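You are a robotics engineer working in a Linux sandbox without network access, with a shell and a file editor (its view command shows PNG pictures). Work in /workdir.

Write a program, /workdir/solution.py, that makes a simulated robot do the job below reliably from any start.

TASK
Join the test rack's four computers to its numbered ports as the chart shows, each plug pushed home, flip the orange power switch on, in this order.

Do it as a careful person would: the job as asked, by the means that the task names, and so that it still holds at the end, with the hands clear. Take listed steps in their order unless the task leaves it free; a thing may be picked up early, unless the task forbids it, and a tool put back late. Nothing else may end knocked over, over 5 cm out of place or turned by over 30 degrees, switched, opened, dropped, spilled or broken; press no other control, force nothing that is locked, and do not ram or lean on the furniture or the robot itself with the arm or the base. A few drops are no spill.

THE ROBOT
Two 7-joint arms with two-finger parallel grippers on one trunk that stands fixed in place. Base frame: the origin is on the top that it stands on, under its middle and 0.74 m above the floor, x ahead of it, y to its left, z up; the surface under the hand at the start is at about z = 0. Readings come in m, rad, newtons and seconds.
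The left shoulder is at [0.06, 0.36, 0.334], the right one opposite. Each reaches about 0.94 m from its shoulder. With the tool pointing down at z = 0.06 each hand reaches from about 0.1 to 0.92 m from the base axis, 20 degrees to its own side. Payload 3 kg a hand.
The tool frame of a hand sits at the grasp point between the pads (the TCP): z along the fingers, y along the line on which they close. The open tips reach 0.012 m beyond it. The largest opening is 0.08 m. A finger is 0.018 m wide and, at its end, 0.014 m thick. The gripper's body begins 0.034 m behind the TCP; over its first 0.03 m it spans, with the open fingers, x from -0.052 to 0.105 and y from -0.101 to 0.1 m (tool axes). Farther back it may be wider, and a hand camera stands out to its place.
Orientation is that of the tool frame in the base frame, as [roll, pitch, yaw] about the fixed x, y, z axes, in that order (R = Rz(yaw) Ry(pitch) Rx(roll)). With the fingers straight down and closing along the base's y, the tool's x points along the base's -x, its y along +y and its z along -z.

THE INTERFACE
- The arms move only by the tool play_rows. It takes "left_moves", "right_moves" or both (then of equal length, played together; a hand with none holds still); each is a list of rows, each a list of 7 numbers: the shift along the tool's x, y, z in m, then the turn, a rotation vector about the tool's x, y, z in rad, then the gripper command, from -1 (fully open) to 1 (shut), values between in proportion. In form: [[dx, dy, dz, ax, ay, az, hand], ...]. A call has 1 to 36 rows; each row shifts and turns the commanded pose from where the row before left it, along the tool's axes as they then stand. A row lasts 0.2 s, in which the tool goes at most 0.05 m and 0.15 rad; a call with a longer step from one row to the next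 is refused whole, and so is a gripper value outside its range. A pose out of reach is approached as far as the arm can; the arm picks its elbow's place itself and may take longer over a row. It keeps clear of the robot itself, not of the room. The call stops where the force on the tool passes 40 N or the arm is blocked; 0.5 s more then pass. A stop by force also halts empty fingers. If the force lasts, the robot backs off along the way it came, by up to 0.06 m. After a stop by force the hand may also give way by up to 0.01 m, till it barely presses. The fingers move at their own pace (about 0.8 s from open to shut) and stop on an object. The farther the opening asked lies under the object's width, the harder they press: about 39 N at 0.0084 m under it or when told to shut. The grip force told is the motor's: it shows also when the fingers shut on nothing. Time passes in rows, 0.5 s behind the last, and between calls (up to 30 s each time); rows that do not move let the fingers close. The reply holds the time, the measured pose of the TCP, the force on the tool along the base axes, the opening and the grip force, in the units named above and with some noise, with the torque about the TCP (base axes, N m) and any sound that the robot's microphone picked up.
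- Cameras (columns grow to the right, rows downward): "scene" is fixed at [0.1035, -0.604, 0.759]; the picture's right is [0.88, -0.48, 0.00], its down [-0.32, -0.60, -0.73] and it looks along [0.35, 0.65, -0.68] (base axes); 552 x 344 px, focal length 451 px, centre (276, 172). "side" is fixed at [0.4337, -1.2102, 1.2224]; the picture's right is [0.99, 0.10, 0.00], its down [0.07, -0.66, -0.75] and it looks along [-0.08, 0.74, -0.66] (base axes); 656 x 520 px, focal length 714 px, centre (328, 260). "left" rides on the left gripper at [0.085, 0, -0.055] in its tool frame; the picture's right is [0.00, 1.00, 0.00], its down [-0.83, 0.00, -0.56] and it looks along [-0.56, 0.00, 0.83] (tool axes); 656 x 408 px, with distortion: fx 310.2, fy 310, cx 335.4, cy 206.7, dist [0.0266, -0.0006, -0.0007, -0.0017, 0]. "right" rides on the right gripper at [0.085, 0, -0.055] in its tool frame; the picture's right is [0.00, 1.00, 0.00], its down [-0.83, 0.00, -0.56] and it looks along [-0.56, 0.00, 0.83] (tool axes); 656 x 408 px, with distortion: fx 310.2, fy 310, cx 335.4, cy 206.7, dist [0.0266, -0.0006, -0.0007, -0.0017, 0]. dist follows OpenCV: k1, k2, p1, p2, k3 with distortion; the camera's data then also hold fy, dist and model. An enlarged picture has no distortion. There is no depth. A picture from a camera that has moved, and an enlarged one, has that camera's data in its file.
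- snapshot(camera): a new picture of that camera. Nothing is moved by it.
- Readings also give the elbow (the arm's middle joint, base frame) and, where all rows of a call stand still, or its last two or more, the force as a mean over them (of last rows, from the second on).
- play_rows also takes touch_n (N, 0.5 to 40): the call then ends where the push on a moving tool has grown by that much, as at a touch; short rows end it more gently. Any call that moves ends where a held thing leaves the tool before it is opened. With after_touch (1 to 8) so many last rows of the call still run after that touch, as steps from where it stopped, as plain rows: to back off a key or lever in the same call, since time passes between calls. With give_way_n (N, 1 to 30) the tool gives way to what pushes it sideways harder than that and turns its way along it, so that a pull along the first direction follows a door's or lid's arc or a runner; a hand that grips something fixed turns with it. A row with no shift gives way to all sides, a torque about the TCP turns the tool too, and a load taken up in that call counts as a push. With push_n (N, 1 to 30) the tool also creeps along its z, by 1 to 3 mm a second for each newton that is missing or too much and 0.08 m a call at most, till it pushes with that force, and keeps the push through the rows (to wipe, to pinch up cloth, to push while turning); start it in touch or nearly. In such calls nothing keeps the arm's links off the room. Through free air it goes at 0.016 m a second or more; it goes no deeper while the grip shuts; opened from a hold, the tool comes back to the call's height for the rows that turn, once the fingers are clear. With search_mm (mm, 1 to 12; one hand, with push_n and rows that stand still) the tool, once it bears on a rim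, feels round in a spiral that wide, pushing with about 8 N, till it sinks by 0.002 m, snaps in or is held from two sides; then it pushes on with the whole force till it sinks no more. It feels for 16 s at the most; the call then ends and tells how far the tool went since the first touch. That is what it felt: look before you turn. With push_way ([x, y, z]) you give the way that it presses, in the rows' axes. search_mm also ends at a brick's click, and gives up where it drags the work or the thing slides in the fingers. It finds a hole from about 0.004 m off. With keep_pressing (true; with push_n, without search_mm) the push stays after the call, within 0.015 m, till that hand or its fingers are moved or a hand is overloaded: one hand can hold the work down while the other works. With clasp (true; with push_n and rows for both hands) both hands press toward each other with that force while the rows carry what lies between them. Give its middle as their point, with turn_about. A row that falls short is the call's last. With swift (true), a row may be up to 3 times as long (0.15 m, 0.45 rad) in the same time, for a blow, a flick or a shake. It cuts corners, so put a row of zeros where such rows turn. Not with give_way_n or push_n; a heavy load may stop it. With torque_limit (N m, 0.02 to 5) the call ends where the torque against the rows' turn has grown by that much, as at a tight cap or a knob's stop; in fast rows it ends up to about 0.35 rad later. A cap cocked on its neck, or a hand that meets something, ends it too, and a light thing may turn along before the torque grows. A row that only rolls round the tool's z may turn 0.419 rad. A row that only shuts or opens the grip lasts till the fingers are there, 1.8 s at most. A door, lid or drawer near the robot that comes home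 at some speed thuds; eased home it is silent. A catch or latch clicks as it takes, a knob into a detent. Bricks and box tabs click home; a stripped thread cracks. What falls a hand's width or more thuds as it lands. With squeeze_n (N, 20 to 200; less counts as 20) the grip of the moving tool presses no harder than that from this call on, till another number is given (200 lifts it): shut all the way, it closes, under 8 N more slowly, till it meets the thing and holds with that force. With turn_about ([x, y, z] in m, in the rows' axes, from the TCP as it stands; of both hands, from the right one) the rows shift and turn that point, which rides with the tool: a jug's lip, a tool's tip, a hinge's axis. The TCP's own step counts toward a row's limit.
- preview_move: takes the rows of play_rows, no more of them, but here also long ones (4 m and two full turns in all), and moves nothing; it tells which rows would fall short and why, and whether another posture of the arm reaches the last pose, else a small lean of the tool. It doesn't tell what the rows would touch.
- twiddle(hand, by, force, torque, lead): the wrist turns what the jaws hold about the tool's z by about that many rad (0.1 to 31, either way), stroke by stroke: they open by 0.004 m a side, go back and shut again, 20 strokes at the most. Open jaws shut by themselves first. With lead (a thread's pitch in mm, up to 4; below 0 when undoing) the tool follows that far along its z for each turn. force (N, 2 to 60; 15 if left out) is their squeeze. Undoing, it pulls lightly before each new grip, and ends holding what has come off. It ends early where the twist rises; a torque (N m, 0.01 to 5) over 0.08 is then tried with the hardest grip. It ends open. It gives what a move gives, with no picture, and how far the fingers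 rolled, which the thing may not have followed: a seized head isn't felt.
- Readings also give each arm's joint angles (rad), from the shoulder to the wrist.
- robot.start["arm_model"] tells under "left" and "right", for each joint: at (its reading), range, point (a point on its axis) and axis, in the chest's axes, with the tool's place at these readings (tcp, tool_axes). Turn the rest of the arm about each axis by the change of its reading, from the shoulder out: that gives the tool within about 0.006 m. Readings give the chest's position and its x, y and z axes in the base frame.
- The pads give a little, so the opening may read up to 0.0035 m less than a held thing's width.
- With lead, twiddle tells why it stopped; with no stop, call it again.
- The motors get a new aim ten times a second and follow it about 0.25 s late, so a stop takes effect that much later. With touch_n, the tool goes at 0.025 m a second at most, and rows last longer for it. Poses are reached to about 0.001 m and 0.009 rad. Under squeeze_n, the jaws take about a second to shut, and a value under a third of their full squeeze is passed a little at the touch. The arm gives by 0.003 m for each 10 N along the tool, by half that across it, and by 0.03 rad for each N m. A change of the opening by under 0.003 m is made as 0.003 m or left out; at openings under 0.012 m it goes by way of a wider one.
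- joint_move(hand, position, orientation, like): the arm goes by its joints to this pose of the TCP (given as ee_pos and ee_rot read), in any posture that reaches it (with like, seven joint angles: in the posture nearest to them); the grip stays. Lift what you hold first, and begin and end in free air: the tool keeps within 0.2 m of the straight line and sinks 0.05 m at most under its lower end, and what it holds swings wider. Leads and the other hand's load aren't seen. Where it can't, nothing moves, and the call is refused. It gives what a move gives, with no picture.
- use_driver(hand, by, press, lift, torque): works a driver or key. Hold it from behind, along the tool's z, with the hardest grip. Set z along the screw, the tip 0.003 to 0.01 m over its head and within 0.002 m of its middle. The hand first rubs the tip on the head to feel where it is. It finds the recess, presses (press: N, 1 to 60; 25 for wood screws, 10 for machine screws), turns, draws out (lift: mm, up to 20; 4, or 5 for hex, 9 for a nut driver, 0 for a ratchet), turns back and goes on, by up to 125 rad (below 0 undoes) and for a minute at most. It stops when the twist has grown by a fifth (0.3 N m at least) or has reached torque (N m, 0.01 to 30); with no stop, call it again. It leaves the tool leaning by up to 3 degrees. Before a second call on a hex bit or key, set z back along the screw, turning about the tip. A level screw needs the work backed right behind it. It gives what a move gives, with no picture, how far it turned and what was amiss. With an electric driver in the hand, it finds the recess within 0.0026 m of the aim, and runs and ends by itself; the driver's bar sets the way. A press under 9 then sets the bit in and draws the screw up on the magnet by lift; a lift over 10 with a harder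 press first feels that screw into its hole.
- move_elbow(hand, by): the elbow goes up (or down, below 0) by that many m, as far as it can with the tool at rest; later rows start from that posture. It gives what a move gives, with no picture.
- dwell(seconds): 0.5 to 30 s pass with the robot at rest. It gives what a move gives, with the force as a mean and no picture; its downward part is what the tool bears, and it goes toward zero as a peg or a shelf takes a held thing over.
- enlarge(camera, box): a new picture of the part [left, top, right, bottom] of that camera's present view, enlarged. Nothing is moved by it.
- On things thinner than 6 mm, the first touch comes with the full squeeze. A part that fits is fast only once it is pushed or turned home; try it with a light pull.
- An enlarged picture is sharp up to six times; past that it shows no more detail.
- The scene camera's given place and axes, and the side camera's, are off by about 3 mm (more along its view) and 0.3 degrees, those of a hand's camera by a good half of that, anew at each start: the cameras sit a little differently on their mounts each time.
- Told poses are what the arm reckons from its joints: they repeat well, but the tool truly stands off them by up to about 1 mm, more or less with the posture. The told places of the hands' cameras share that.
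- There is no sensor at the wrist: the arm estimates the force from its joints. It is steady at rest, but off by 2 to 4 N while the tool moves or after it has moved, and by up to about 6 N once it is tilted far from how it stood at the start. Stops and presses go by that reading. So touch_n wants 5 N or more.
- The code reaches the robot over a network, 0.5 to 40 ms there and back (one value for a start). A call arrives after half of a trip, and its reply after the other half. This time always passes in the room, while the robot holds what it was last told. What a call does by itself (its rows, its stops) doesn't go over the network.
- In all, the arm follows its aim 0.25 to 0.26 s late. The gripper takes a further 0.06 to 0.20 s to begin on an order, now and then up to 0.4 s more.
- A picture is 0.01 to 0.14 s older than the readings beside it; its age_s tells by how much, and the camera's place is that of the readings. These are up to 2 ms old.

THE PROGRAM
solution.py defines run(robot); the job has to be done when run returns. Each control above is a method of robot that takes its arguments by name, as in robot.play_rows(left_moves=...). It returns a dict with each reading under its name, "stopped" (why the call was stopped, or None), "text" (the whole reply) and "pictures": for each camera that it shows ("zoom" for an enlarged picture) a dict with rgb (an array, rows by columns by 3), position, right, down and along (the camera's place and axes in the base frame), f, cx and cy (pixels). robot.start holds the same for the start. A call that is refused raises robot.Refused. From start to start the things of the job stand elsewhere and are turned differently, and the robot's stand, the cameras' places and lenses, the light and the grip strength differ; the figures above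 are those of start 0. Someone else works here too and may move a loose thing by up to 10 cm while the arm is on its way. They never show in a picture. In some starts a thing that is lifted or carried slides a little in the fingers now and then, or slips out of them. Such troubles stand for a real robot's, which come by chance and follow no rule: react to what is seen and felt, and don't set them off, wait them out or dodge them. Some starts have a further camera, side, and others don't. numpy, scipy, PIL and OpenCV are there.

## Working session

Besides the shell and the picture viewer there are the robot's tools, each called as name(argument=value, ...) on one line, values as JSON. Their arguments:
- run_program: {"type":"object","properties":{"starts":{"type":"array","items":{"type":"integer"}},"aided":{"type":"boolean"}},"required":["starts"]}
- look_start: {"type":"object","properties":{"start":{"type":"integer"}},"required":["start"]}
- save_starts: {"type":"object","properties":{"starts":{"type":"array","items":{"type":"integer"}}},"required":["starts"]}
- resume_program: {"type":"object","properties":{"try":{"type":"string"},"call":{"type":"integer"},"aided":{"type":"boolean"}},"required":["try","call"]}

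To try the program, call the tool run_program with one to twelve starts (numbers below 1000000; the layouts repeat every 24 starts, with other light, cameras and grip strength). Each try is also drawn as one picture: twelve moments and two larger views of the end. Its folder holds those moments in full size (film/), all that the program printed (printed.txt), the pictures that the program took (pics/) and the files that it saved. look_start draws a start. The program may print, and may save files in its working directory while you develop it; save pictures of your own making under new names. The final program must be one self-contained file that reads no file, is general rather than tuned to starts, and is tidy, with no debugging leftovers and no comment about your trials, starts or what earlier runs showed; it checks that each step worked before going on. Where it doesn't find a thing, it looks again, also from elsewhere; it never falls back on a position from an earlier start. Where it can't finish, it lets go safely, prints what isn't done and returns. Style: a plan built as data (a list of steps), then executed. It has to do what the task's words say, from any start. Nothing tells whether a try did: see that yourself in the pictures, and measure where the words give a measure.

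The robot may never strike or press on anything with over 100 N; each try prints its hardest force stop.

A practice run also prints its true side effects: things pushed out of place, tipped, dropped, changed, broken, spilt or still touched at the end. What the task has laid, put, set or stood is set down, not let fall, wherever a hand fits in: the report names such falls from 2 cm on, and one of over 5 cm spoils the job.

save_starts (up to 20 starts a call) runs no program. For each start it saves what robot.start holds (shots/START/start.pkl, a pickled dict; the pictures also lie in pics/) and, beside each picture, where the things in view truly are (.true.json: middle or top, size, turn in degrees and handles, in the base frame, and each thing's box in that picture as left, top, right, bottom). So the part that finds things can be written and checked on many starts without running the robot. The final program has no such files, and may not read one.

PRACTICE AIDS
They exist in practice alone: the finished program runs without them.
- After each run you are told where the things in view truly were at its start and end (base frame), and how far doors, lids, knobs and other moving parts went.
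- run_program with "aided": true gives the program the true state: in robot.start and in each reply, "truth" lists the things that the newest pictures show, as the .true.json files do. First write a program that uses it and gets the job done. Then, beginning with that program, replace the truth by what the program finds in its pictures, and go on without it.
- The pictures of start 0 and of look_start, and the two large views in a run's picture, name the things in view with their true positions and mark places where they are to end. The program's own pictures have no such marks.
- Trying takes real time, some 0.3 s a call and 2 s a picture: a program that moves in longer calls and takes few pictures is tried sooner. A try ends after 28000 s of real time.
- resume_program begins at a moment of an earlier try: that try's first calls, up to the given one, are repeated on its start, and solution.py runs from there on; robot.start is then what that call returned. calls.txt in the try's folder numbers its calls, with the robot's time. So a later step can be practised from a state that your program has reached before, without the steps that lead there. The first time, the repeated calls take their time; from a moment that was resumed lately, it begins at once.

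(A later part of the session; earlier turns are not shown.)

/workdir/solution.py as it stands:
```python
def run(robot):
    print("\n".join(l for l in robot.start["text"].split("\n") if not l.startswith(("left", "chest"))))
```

```bash
cd /workdir && dev/build.sh && cmp solution.py tmp/final_candidate1.py && echo same && wc -l solution.py && ls runs | tail -5 && cat dev/build.sh
```

```text
1763 solution.py
same
1763 solution.py
057_start309
057_start310
057_start311
058_start302
059_start310
#!/bin/bash
cd /workdir
python - "$@" <<'PY'
import sys,glob,ast
s='\n\n\n'.join(open(f).read().strip('\n') for f in sorted(glob.glob('src/[a-z]_*.py'))+sys.argv[1:])+'\n'
ast.parse(s); open('solution.py','w').write(s)
PY
wc -l solution.py
```

```bash
cd /workdir && sed -n 1,620p solution.py
```

```text
"""Patch a test rack's computers to its ports as the chart shows, then switch it on."""
import re
from dataclasses import dataclass, field, replace
from functools import lru_cache
from itertools import combinations, product

import cv2
import numpy as np
from scipy.optimize import least_squares, linear_sum_assignment, minimize
from scipy.spatial.transform import Rotation

UP = np.array([0.0, 0.0, 1.0])
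NOWHERE = np.full((1, 3), 10.0)

# The rack: jacks along its face (left is positive), their height and their frame.
JACK_SIDEWAYS = np.array([215, 146, 80, 48, 16, -16, -48, -80, -146, -215]) * 1e-3
COMPUTER_JACKS = (0, 1, 8, 9)
PORT_JACKS = (2, 3, 4, 5, 6, 7)
JACK_GROUPS = (COMPUTER_JACKS[:2], PORT_JACKS, COMPUTER_JACKS[2:])
JACK_HEIGHT = 0.048
FRAME_OUTER = (0.0095, 0.0075)
FRAME_INNER = (0.0063, 0.0043)
LABEL_HEIGHT = 0.069
RACK_TOP = 0.084
SWITCH_TOP = 0.095
SWITCH_MIDWAY = 0.03

# The leads: their colours, how far apart their ends may be, how far a plugged-in one stands out,
# and the arc on which a plug swings when it is pushed sideways.
LEAD_HUES = {"red": 0, "yellow": 48, "green": 128, "blue": 222}
LEAD_SPAN = 0.33
LOOP_REACH = 0.235
SWING_RADIUS = 0.17

# A plug, measured from its middle: nose ahead, boot, taper and cable behind.
NOSE_TIP = 0.0235
BOOT_FRONT = 0.0105
BOOT_REAR = -0.0105
TAPER_END = -0.0175
PLUG_TAIL = -0.0235
PLUG_WIDTH = 0.014
PLUG_HEIGHT = 0.012
CABLE_RADIUS = 0.0025
CONTACTS = np.array([0.0197, 0, 0.004])
CONTACT_PITCH = 0.00102
CONTACT_LENGTH = 0.0043

# The hand, in tool axes.
FINGER_HALF_WIDTH = 0.009
FINGER_THICKNESS = 0.0145
FINGER_TIP = 0.012
HAND_BODY = np.array([[x, y, -0.035] for x in (-0.018, 0, 0.018) for y in np.linspace(-0.101, 0.101, 15)]
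                     + [[x, y, -0.065] for x in (-0.029, 0.029) for y in (-0.102, 0.102)]
                     + [[-0.052, y, z] for y in (-0.032, 0.032) for z in (-0.047, -0.06)]
                     + [[x, y, z] for x, z in ((0.075, -0.047), (0.105, -0.062)) for y in (-0.016, 0.016)])

# Ways of working.
CARRY_HEIGHT = 0.074
STAND_OFF = 0.062
SEATED_DEPTH = 0.0125
SURE_GAP = 0.0006
HOME_GAP = 0.0018
LATCH_PLAY = 0.0045
LOOKOUTS = ((-0.1, 0), (-0.13, -0.1), (-0.13, 0.1), (-0.18, 0), (-0.06, 0))
WORK_DEPTHS = (-0.255, -0.115)
PLUG_GAP = 0.004
FLAT_WIDTHS = (0.012, 0.0142)
EASY_GRASP = 0.45
HARD_GRASP = 5
HARDEST_WAY = 12
ATTEMPTS = 6


class Trouble(Exception):
    """A step did not go as planned; the caller may try another way."""


SETBACKS = (Trouble, ArithmeticError, LookupError, ValueError, cv2.error)


def turn(vector):
    return cv2.Rodrigues(np.asarray(vector, float))[0]


def turn_between(first, second):
    """Rotation vector, in base axes, that takes one orientation to another."""
    return Rotation.from_matrix(second @ first.T).as_rotvec()


def tool_axes(heading, tilt=0.0, roll=0.0):
    """Fingers down, camera behind; tilt leans the fingers ahead, roll lifts the left side."""
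    return turn([0, 0, heading]) @ turn([roll, 0, 0]) @ turn([0, -tilt, 0]) @ np.diag([-1.0, 1, -1])


@lru_cache
def finger_points(opening):
    """Points round both fingers, at their tips and further up, in tool axes."""
    return np.array([[x, side * (opening / 2 + share * out), z]
                     for x in (-FINGER_HALF_WIDTH, FINGER_HALF_WIDTH) for side in (1, -1) for share in (0, 0.5, 1)
                     for out, z in ((FINGER_THICKNESS, FINGER_TIP), (FINGER_THICKNESS, 0), (0.026, -0.03))])


def level(angle):
    return np.array([np.cos(angle), np.sin(angle), 0.0])


def raised(place):
    return np.r_[place[:2], CARRY_HEIGHT]


def level_gap(points, place):
    """Least distance, seen from above, of these points from a place."""
    return np.linalg.norm(np.asarray(points)[:, :2] - place[:2], axis=1).min()


def wrapped(angle):
    return (angle + np.pi) % (2 * np.pi) - np.pi


def peak_offset(before, peak, after):
    """Place of a sampled maximum between its neighbours."""
    bend = before - 2 * peak + after
    return 0.5 * (before - after) / bend if bend < 0 else 0.0


class Linkage:
    """Kinematics of one arm, and the choice of a roomy posture for a pose."""

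    def __init__(self, start, side):
        model = start["arm_model"][side]
        chest, origin = np.array(start["chest axes"]).T, np.array(start["chest position"])
        self.rest = np.array(model["at"])
        self.axes = np.array(model["axis"]) @ chest.T
        self.axes /= np.linalg.norm(self.axes, axis=1)[:, None]
        self.points = np.array(model["point"]) @ chest.T + origin
        self.tcp = chest @ model["tcp"] + origin
        self.tool = Rotation.from_matrix(chest @ np.array(model["tool_axes"]).T).as_matrix()
        self.low, self.high = np.array(model["range"]).T
        self.sign = 1 if side == "left" else -1
        self.shoulder = self.points[0]
        self.known, self.refused = {}, []

    def forward(self, joints):
        """Place and axes of the tool, the Jacobian, and a point on each joint."""
        axes, points = np.empty((7, 3)), np.empty((7, 3))
        spin, shift = np.eye(3), np.zeros(3)
        for i in range(7):
            axes[i], points[i] = spin @ self.axes[i], spin @ self.points[i] + shift
            spin = spin @ turn(self.axes[i] * (joints[i] - self.rest[i]))
            shift = points[i] - spin @ self.points[i]
        place = spin @ self.tcp + shift
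        jacobian = np.vstack([np.cross(axes, place - points).T, 0.3 * axes.T])
        return place, spin @ self.tool, jacobian, points

    def solve(self, joints, place, axes=None, fixed=None):
        """Nearby joints that reach a place, and an orientation if one is given; or None."""
        for _ in range(20):
            now, now_axes, jacobian, _ = self.forward(joints)
            error = np.r_[place - now, np.zeros(3) if axes is None else 0.3 * turn_between(now_axes, axes)]
            if axes is None:
                jacobian[3:] *= 0.003
            if np.linalg.norm(error) < 3e-4:
                return joints
            if fixed is not None:
                jacobian[:, fixed] = 0
            step = jacobian.T @ np.linalg.solve(jacobian @ jacobian.T + 1e-5 * np.eye(6), error)
            joints = np.clip(joints + step * min(1, 0.5 / abs(step).max()), self.low, self.high)
        return None

    def awkwardness(self, joints):
        """Grows near joint ends, singular, stretched and refused postures, the mast, the bases and the sides."""
        place, axes, jacobian, points = self.forward(joints)
        margin = np.minimum(joints - self.low, self.high - joints)
        share = np.linspace(0, 1, 6)[:, None]
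        links = np.vstack([points[3] + share * (points[4] - points[3]), points[2], points[6]])
        hand = place + HAND_BODY @ axes.T
        mast, own, other = np.zeros(2), self.shoulder[:2], self.shoulder[:2] * [1, -1]
        crowding = np.maximum(0, [max(0.16 - level_gap(links, mast), 0.08 - level_gap(hand, mast)),
                                  10 * (0.044 - level_gap(hand, mast)),
                                  4 * (0.128 - min(level_gap(hand, own), level_gap(hand, other))),
                                  0.2 - level_gap(links[4:6], own), 3 * (0.225 - level_gap(links[4:6], other)),
                                  (self.sign * links[:, 1]).max() - abs(own[1]) - 0.03, 0.25 * (1.25 - joints[3])])
        return (np.sum(0.05 / (margin + 0.01)) + 0.3 * joints[4] ** 2 + 0.3 * joints[2] ** 2
                + 0.004 / np.linalg.svd(jacobian, compute_uv=False)[-1] + 1000 * crowding @ crowding
                + sum(4 * np.exp(-4 * np.sum((joints - other)[:6] ** 2)) for other in self.refused))

    def avoid(self, joints):
        self.known, self.refused = {}, [*self.refused, joints]

    def postures(self, place, axes):
        """(cost, joints) of the postures that reach a pose."""
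        reach, heading = np.arctan2(*(place - self.shoulder)[1::-1]), np.arctan2(-axes[1, 0], -axes[0, 0])
        found = []
        for wrist in np.linspace(-1.2, 1.2, 9):
            last = wrapped(self.sign * (heading - reach) - wrist + 0.8) - 0.8
            seed = np.clip([-self.sign * reach, 0.3, 0, 2.5, wrist, 0.3, last], self.low, self.high)
            found.append(self.solve(seed, place, axes, fixed=4))
        return [(self.awkwardness(joints), joints) for joints in found if joints is not None]

    def approaches(self, place, axes, back=0.0):
        """(cost, joints) of the postures over a pose, and so far back, from which the tool can go down to it."""
        key = tuple(np.r_[place, axes.ravel()].round(4))
            ways = [(cost, joints, self.solve(joints, place, axes, fixed=4))
                    for cost, joints in self.postures(raised(place - back), axes)]
            self.known[key] = [(max(cost, self.awkwardness(low)), over) for cost, over, low in ways if low is not None]

    def chain(self, first, last, limit):
        """Cost and postures of the easiest way between two poses that turns the hand the short way round."""
        ways = [(cost + later + 0.1 * np.sum((end - start) ** 2), (start, end))
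                for cost, start in self.approaches(*first) if cost < limit for later, end in self.approaches(*last)
                if abs((end - start) @ [1, 0, 1, 0, -1, 0, -1]) < 3.4]
        return min(ways, key=lambda way: way[0], default=(np.inf, None))


class Arm:
    """Moves and pictures of one hand; keeps track of the pose that it was last told."""

    def __init__(self, robot, readings, side):
        self.robot, self.readings, self.side = robot, readings, side
        self.linkage = Linkage(robot.start, side)
        self.grip, self.camera = -1.0, None
        self.latched = self.heard_pop = False
        self.aim_at_present_pose()

    @property
    def place(self):
        return np.array(self.readings[self.side + "_ee_pos"])

    @property
    def axes(self):
        return Rotation.from_euler("xyz", self.readings[self.side + "_ee_rot"]).as_matrix()

    @property
    def joints(self):
        return np.array(self.readings[self.side + "_joint angles"])

    @property
    def force(self):
        return np.array(self.readings[self.side + "_contact_force"])

    @property
    def opening(self):
        return self.readings[self.side + "_width"]

    def aim_at_present_pose(self):
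        self.aim, self.aim_axes = self.place, self.axes

    def call(self, control, **arguments):
        try:
            reply = getattr(self.robot, control)(**arguments)
        except self.robot.Refused as refusal:
            raise Trouble(f"{control} was refused: {refusal}") from None
        self.readings.update(reply)
        for sound in re.findall(r"\b(snap|pop)\b", reply["text"]):
            self.latched = sound == "snap"
            self.heard_pop |= sound == "pop"
        return reply

    def play(self, rows, **options):
        reply = self.call("play_rows", **{self.side + "_moves": rows}, **options)
        pressed = "push_n" in options
        short = "out of reach" in reply["text"] and not pressed and np.linalg.norm(self.aim - self.place) > 0.003
        if reply["stopped"] or short or pressed:
            self.aim_at_present_pose()
        if short:
            self.linkage.avoid(self.joints)
            raise Trouble("a move fell short")
        return reply

    def line(self, place, axes=None, step=0.02, **options):
        """Straight move of the tool; returns the reply."""
        axes = self.aim_axes if axes is None else axes
        shift, spin = place - self.aim, self.aim_axes.T @ turn_between(self.aim_axes, axes)
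        count = int(np.ceil(max(np.linalg.norm(shift) / step, np.linalg.norm(spin) / 0.08, 1)))
        count = min(count, 36)
        rows = [[*((self.aim_axes @ turn(spin * i / count)).T @ shift / count).tolist(),
                 *(spin / count).tolist(), self.grip] for i in range(count)]
        self.aim, self.aim_axes = np.array(place), axes
        return self.play(rows, **options)

    def lower(self, place, axes=None):
        """Go down gently, but no further than to a touch; tells whether the tool got there."""
        self.line(place, axes, step=0.004, touch_n=7)
        return self.place[2] < place[2] + 0.003

    def rest(self, rows=1, **options):
        return self.play([[0.0] * 6 + [self.grip]] * rows, **options)

    def set_opening(self, width):
        grip = float(1 - width / 0.04)
        if grip != self.grip:
            self.grip = grip
            self.rest()

    def travel(self, place, axes, room, slack=0.12, like=None):
        """Move by the joints into a roomy posture, the hand clear of the room and near the straight way."""
        near, weight = (self.joints, 0.05) if like is None else (like, 1.0)
        options = sorted(self.linkage.postures(place, axes),
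                         key=lambda item: item[0] + weight * np.sum((item[1] - near) ** 2))
        for _, joints in options[:6]:
            stations = self.stations(self.joints, joints, room, slack)
            if stations is None:
                continue
            goals = [self.linkage.forward(station)[:2] for station in stations[:-1]] + [(place, axes)]
            try:
                stopped = any(self.joint_move(station, *goal)["stopped"] for station, goal in zip(stations, goals))
            except Trouble:
                continue
            if stopped:
                self.aim_at_present_pose()
                raise Trouble("the arm was stopped on its way")
            return
        raise Trouble("the arm finds no way to that pose")

    def joint_move(self, joints, place, axes):
        try:
            reply = self.call("joint_move", hand=self.side, position=place.tolist(), like=joints.tolist(),
                              orientation=Rotation.from_matrix(axes).as_euler("xyz").tolist())
        except Trouble:
            self.linkage.avoid(joints)
            raise
        self.aim, self.aim_axes = np.array(place), axes
        return reply

    def stations(self, first, last, room, slack, depth=0):
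        """Postures between which plain joint moves are safe; None if none are found."""
        shares = np.linspace(0, 1, 9 + 2 * int(4 * abs(last - first).max()))[:, None]
        way = first + shares * (last - first)
        poses = [self.linkage.forward(joints)[:2] for joints in way]
        places = np.array([place for place, _ in poses])
        clear, low = np.transpose([(room.clearance(*pose, self.opening), pose[0][2]) for pose in poses])
        crowded = np.array([self.linkage.awkwardness(joints) for joints in way])
        straight = places[0] + shares * (places[-1] - places[0])
        if (clear.min() > min(0.012, clear[0] - 0.002, clear[-1] - 0.002)
                and low.min() > min(low[0], low[-1]) - slack / 4
                and crowded.max() < max(crowded[0], crowded[-1]) + 1.5
                and np.linalg.norm(places - straight, axis=1).max() < slack):
            return [last]
        if depth == 4:
            return None
        half = len(way) // 2
        place = straight[half] + UP * min(slack / 4, 0.1 * abs(last - first).max())
        axes = turn(turn_between(poses[0][1], poses[-1][1]) / 2) @ poses[0][1]
        middles = [self.linkage.solve(way[half], place, wanted) for wanted in (axes, None)]
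        for middle in sorted((joints for joints in middles if joints is not None), key=self.linkage.awkwardness):
            before = self.stations(first, middle, room, slack, depth + 1)
            after = before and self.stations(middle, last, room, slack, depth + 1)
            if after:
                return before + after
        return None

    def snapshot(self):
        return self.call("snapshot", camera=self.side)["pictures"][self.side]

    def calibrate(self):
        self.camera = Camera(self.snapshot(), self.place, self.axes, self.opening)

    def view(self, picture=None):
        return self.camera.view(self.place, self.axes, picture)

    def look(self):
        return self.view(self.snapshot())

    def look_closer(self, point, width):
        """Enlarged picture, so many pixels wide, round a point of the room."""
        whole = self.view()
        size = np.array(whole.rgb.shape[1::-1])
        half = size * width / size[0] / 2
        middle = np.clip(whole.pixels(point), half, size - half)
        box = [int(edge) for edge in (*(middle - half), *(middle + half))]
        return self.view(self.call("enlarge", camera=self.side, box=box)["pictures"]["zoom"])


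class View:
    """A picture and the camera that took it."""

    def __init__(self, picture, place, axes):
        self.rgb, self.place, self.axes = picture["rgb"], place, axes
        self.focal = np.array([picture["f"], picture.get("fy", picture["f"])])
        self.centre = np.array([picture["cx"], picture["cy"]]) - 0.5
        self.distortion = np.array(picture.get("dist", np.zeros(5)), float)

    def pixels(self, points):
        local = (np.asarray(points) - self.place) @ self.axes.T
        depth = np.maximum(local[..., 2], 1e-4)
        x, y = np.clip(local[..., 0] / depth, -3, 3), np.clip(local[..., 1] / depth, -3, 3)
        k1, k2, p1, p2, k3 = self.distortion
        square = x * x + y * y
        radial = 1 + square * (k1 + square * (k2 + square * k3))
        bent = np.stack([x * radial + 2 * p1 * x * y + p2 * (square + 2 * x * x),
                         y * radial + 2 * p2 * x * y + p1 * (square + 2 * y * y)], -1)
        return bent * self.focal + self.centre

    def ray(self, pixel):
        flat = ((np.asarray(pixel, float) - self.centre) / self.focal).reshape(1, 1, 2)
        return np.r_[cv2.undistortPoints(flat, np.eye(3), self.distortion).ravel(), 1] @ self.axes

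    def on_plane(self, direction, point, normal):
        return self.place + direction * ((point - self.place) @ normal) / (direction @ normal)

    def shows(self, points, border=0):
        pixels = self.pixels(points)
        size = np.array(self.rgb.shape[1::-1]) - 1
        return np.all((pixels >= border) & (pixels <= size - border), axis=-1)

    def sample(self, image, points):
        return sample(image, self.pixels(points))

    def flatten(self, image, middle, across, down, size, scale):
        """The image as it lies on a plane of the room: size in pixels, scale in m a pixel."""
        columns, rows = [(np.arange(n) - (n - 1) / 2) * scale for n in size]
        return self.sample(image, middle + columns[None, :, None] * across + rows[:, None, None] * down)


def sample(image, pixels):
    where = np.atleast_2d(pixels[..., 0]).astype(np.float32), np.atleast_2d(pixels[..., 1]).astype(np.float32)
    return cv2.remap(image, *where, cv2.INTER_LINEAR).reshape(pixels.shape[:-1] + image.shape[2:])


def log_brightness(rgb, blur=0.7):
    return cv2.GaussianBlur(np.log(rgb.astype(np.float32).mean(2) + 8), (0, 0), blur)


def best_match(scores):
    """Highest score of a map and its (column, row), between pixels; None on the map's rim."""
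    _, best, _, (column, row) = cv2.minMaxLoc(scores)
    if not (0 < column < scores.shape[1] - 1 and 0 < row < scores.shape[0] - 1):
        return best, None
    return best, np.array([column + peak_offset(*scores[row, column - 1:column + 2]),
                           row + peak_offset(*scores[row - 1:row + 2, column])])


# Edges of a dark finger pad: tool x, distance out from its gripping face, tool z; in mm.
PAD_EDGES = np.array([[[8.8, -1.1, 9.7], [8.8, 9.0, 9.8]], [[8.8, 9.0, 9.8], [8.8, 9.3, -5.5]],
                      [[8.8, 8.0, -5.7], [-8.8, 8.3, -5.4]], [[-8.8, 8.3, -5.4], [-8.8, 0, -5.2]],
                      [[-8.8, 0, -5.2], [-8.8, 0, 1.3]]]) * 1e-3


class Camera:
    """A hand's camera. Its told place on the hand is corrected by what it sees of known things."""

    def __init__(self, picture, place, axes, opening):
        self.picture, self.change, self.pads = picture, np.zeros(6), None
        self.told_place = axes.T @ (picture["position"] - place)
        self.told_axes = np.array([picture[key] for key in ("right", "down", "along")]) @ axes
        self.opening = opening
        for _ in range(3):
            self.pads = self.spot_pads()
            self.adjust()

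    def view(self, place, axes, picture=None):
        """The view from a pose of the tool."""
        return View(picture or self.picture, place + axes @ (self.told_place + self.change[:3]),
                    turn(self.change[3:]) @ self.told_axes @ axes.T)

    def pad_outlines(self, onward=0.0):
        """Pixels along the edges of both pads."""
        share = onward + np.linspace(0.12, 0.88, 12)[:, None]
        outline = (PAD_EDGES[:, :1] + share * np.diff(PAD_EDGES, axis=1) + [0, self.opening / 2, 0]).reshape(-1, 3)
        return self.view(np.zeros(3), np.eye(3)).pixels([outline, outline * [1, -1, 1]])

    def spot_pads(self):
        """Pixels of the middles of both pads' outlines in the first picture, or None."""
        bright, seen = log_brightness(self.picture["rgb"]), []
        shifts = np.stack(np.meshgrid(*[np.arange(-36.0, 37)] * 2), -1)
        for side, pixels, onward in zip((1, -1), self.pad_outlines(), self.pad_outlines(0.01)):
            outward = side * (onward - pixels)[:, ::-1] * [1, -1] / np.linalg.norm(onward - pixels, axis=1)[:, None]
            contrast = sum(np.tanh(2 * (sample(bright, shifts + pixel + out) - sample(bright, shifts + pixel - out)))
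                           for pixel, out in zip(pixels, outward)) / len(pixels)
            score, where = best_match(contrast.astype(np.float32))
            if where is None or score < 0.25:
                return None
            seen.append(pixels.mean(0) + where + shifts[0, 0])
        return np.array(seen)

    def adjust(self, misses=lambda unknowns: [], guess=()):
        """Fit the camera's place, with further unknowns, to the pads and to further misses in pixels."""
        def all_misses(values):
            self.change = values[:6]
            pads = [] if self.pads is None else self.pad_outlines().mean(1) - self.pads
            return np.r_[self.change / np.repeat([0.003, 0.006], 3), np.ravel(pads), np.ravel(misses(values[6:]))]

        values = least_squares(all_misses, np.r_[self.change, guess], loss="soft_l1", x_scale=1e-3).x
        self.change = values[:6]
        return values[6:]


def colour_maps(rgb):
    """For each lead's colour, how surely each pixel has it (0 to 1)."""
    image = cv2.GaussianBlur(rgb.astype(np.float32), (0, 0), 0.6)
    some = image[::4, ::4].reshape(-1, 3) + 1
    grey = some[(some.min(1) > 0.7 * some.max(1)) & (some.max(1) > 30)]
    if len(grey):
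        image /= np.median(grey / grey.mean(1, keepdims=True), axis=0)
    hue, saturation, value = cv2.split(cv2.cvtColor(image, cv2.COLOR_RGB2HSV))
    maps = {}
    for name, own in LEAD_HUES.items():
        vivid = saturation * value / (value + 12) * np.clip((22 - abs((hue - own + 180) % 360 - 180)) / 6, 0, 1)
        full = np.maximum(cv2.dilate(vivid, np.ones((7, 7), np.uint8)), 0.45)
        maps[name] = np.clip((vivid / full - 0.33) / 0.45, 0, 1)
    return maps


def paleness(rgb):
    return np.sqrt(rgb.min(2).astype(np.float32))


def frame_pattern(sideways, scale):
    """How jack frames at these places look on the rack's face, at so many m a pixel."""
    size = np.array([2 * max(abs(sideways)) + 0.025, 0.019]) // scale
    across, down = [(np.arange(4 * n) - (4 * n - 1) / 2) * scale / 4 for n in size]
    across, down = abs(across[:, None] + sideways).min(1), abs(down)[:, None]
    frames = [(across < half[0]) & (down < half[1]) for half in (FRAME_OUTER, FRAME_INNER)]
    pattern = (frames[0] & ~frames[1]).astype(np.float32)
    return cv2.GaussianBlur(cv2.resize(pattern, size.astype(int), interpolation=cv2.INTER_AREA), (0, 0), 0.8)


class Rack:
    """The rack's place: the middle of its face at table height, and its heading."""

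    def __init__(self, origin, heading):
        self.origin, self.heading = origin, heading
        self.axes = turn([0, 0, heading])
        self.inward, self.left = self.axes.T[:2]

    def point(self, depth, sideways, height):
        return self.origin + np.stack(np.broadcast_arrays(depth, sideways, height), -1) @ self.axes.T

    def local(self, points):
        """Depth behind the face (below 0 in front of it), distance to the left, height."""
        return (points - self.origin) @ self.axes

    def jack(self, number):
        return self.point(0, JACK_SIDEWAYS[number], JACK_HEIGHT)

    def match(self, view, image, middle, pattern, scale, reach):
        """Score and place of the pattern on the face, within reach (across, up) of a point."""
        margin = (np.array(reach) / scale).astype(int)
        face = view.flatten(image, middle, -self.left, -UP, pattern.shape[::-1] + 2 * margin, scale)
        score, where = best_match(cv2.matchTemplate(face, pattern, cv2.TM_CCOEFF_NORMED))
        if where is None:
            return 0.0, middle
        across, down = (where - margin) * scale
        return score, middle - across * self.left - down * UP

    def spot_jacks(self, view):
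        """The pixel of each jack that shows near its expected place."""
        pale, pattern = paleness(view.rgb), frame_pattern(np.zeros(1), 2.5e-4)
        matches = {number: self.match(view, pale, self.jack(number), pattern, 2.5e-4, (0.008, 0.008))
                   for number in range(len(JACK_SIDEWAYS)) if view.shows(self.jack(number), 20)}
        return {number: view.pixels(place) for number, (score, place) in matches.items() if score > 0.55}

    def loop_area(self, jacks):
        """Points of the table over which a lead hangs once it joins these two jacks."""
        middle, half = JACK_SIDEWAYS[list(jacks)].mean(), np.ptp(JACK_SIDEWAYS[list(jacks)]) / 2 + 0.02
        angle, share = np.reshape(np.meshgrid(np.linspace(0, np.pi, 41), np.linspace(0, 1, 9)), (2, -1))
        return self.point(-LOOP_REACH * np.sin(angle), middle + share * half * np.cos(angle), 0)


def find_rack(view):
    """Search the picture for the row of ten jacks."""
    pale, pattern, found = paleness(view.rgb), frame_pattern(JACK_SIDEWAYS, 0.0015), []
    for heading, distance in product(np.linspace(-0.15, 0.15, 11), np.arange(0.1, 0.36, 0.004)):
        rack = Rack(view.place * [1, 1, 0] + distance * level(heading), heading)
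        score, middle = rack.match(view, pale, rack.point(0, 0, JACK_HEIGHT), pattern, 0.0015, (0.2, 0.004))
        found.append((score, Rack(middle * [1, 1, 0], heading)))
    score, rack = max(found, key=lambda item: item[0])
    return rack if score > 0.4 and len(rack.spot_jacks(view)) >= 6 else None


def fit_rack(rack, camera, shots):
    """Fit the rack's place and the camera's to the jacks seen from several poses of the tool."""
    def placed(unknowns):
        return Rack(np.r_[unknowns[:2], 0], unknowns[2])

    def misses(unknowns):
        return [camera.view(*pose).pixels(placed(unknowns).jack(number)) - pixel
                for pose, seen in shots for number, pixel in seen.items()]

    return placed(camera.adjust(misses, [*rack.origin[:2], rack.heading]))


def glyph(patch):
    """The pale sign nearest the middle of a dark patch, cropped and scaled for comparison."""
    rows, columns = patch.shape
    core = patch[rows // 4:-rows // 4, columns // 4:-columns // 4]
    dark, light = np.percentile(core, [10, 95])
    _, labels, boxes, middles = cv2.connectedComponentsWithStats((patch > (dark + light) / 2).astype(np.uint8))
    signs = [n for n, (left, top, width, height, _) in enumerate(boxes)
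             if n and height > rows / 5 and min(left, top, columns - left - width, rows - top - height) > 0]
    if not signs:
        raise Trouble("a label cannot be read")
    sign = min(signs, key=lambda n: np.hypot(*(middles[n] - [columns / 2, rows / 2])))
    left, top, width, height, _ = boxes[sign]
    shape = (labels[top:top + height, left:left + width] == sign).astype(np.float32)
    shape = cv2.GaussianBlur(cv2.resize(shape, (24, 32), interpolation=cv2.INTER_AREA), (0, 0), 1.2).ravel()
    shape -= shape.mean()
    return shape / (np.linalg.norm(shape) + 1e-6)


def rack_label(view, rack, number):
    middle = rack.point(0, JACK_SIDEWAYS[number], LABEL_HEIGHT)
    return glyph(view.flatten(paleness(view.rgb), middle, -rack.left, -UP, (104, 104), 2.5e-4))


def chart_lines(view, rack):
    """Pixels of the left and right end of each coloured line on the chart, the top one first."""
    lines = {}
    for name, colour in colour_maps(view.rgb).items():
        count, labels, boxes, _ = cv2.connectedComponentsWithStats((colour > 0.5).astype(np.uint8))
        for part in sorted(range(1, count), key=lambda n: -boxes[n, 4])[:4]:
            pixels = np.argwhere(labels == part)[:, ::-1].astype(float)
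            middle = pixels.mean(0)
            along, across = np.linalg.eigh(np.cov(pixels.T, bias=True))[1].T[::-1]
            spread = (pixels - middle) @ along
            ends = [middle + end * along for end in (spread.min(), spread.max())]
            if np.ptp(spread) > max(60, 40 * np.std((pixels - middle) @ across)):
                lines[name] = sorted(ends, key=lambda end: -view.ray(end) @ rack.left)
```

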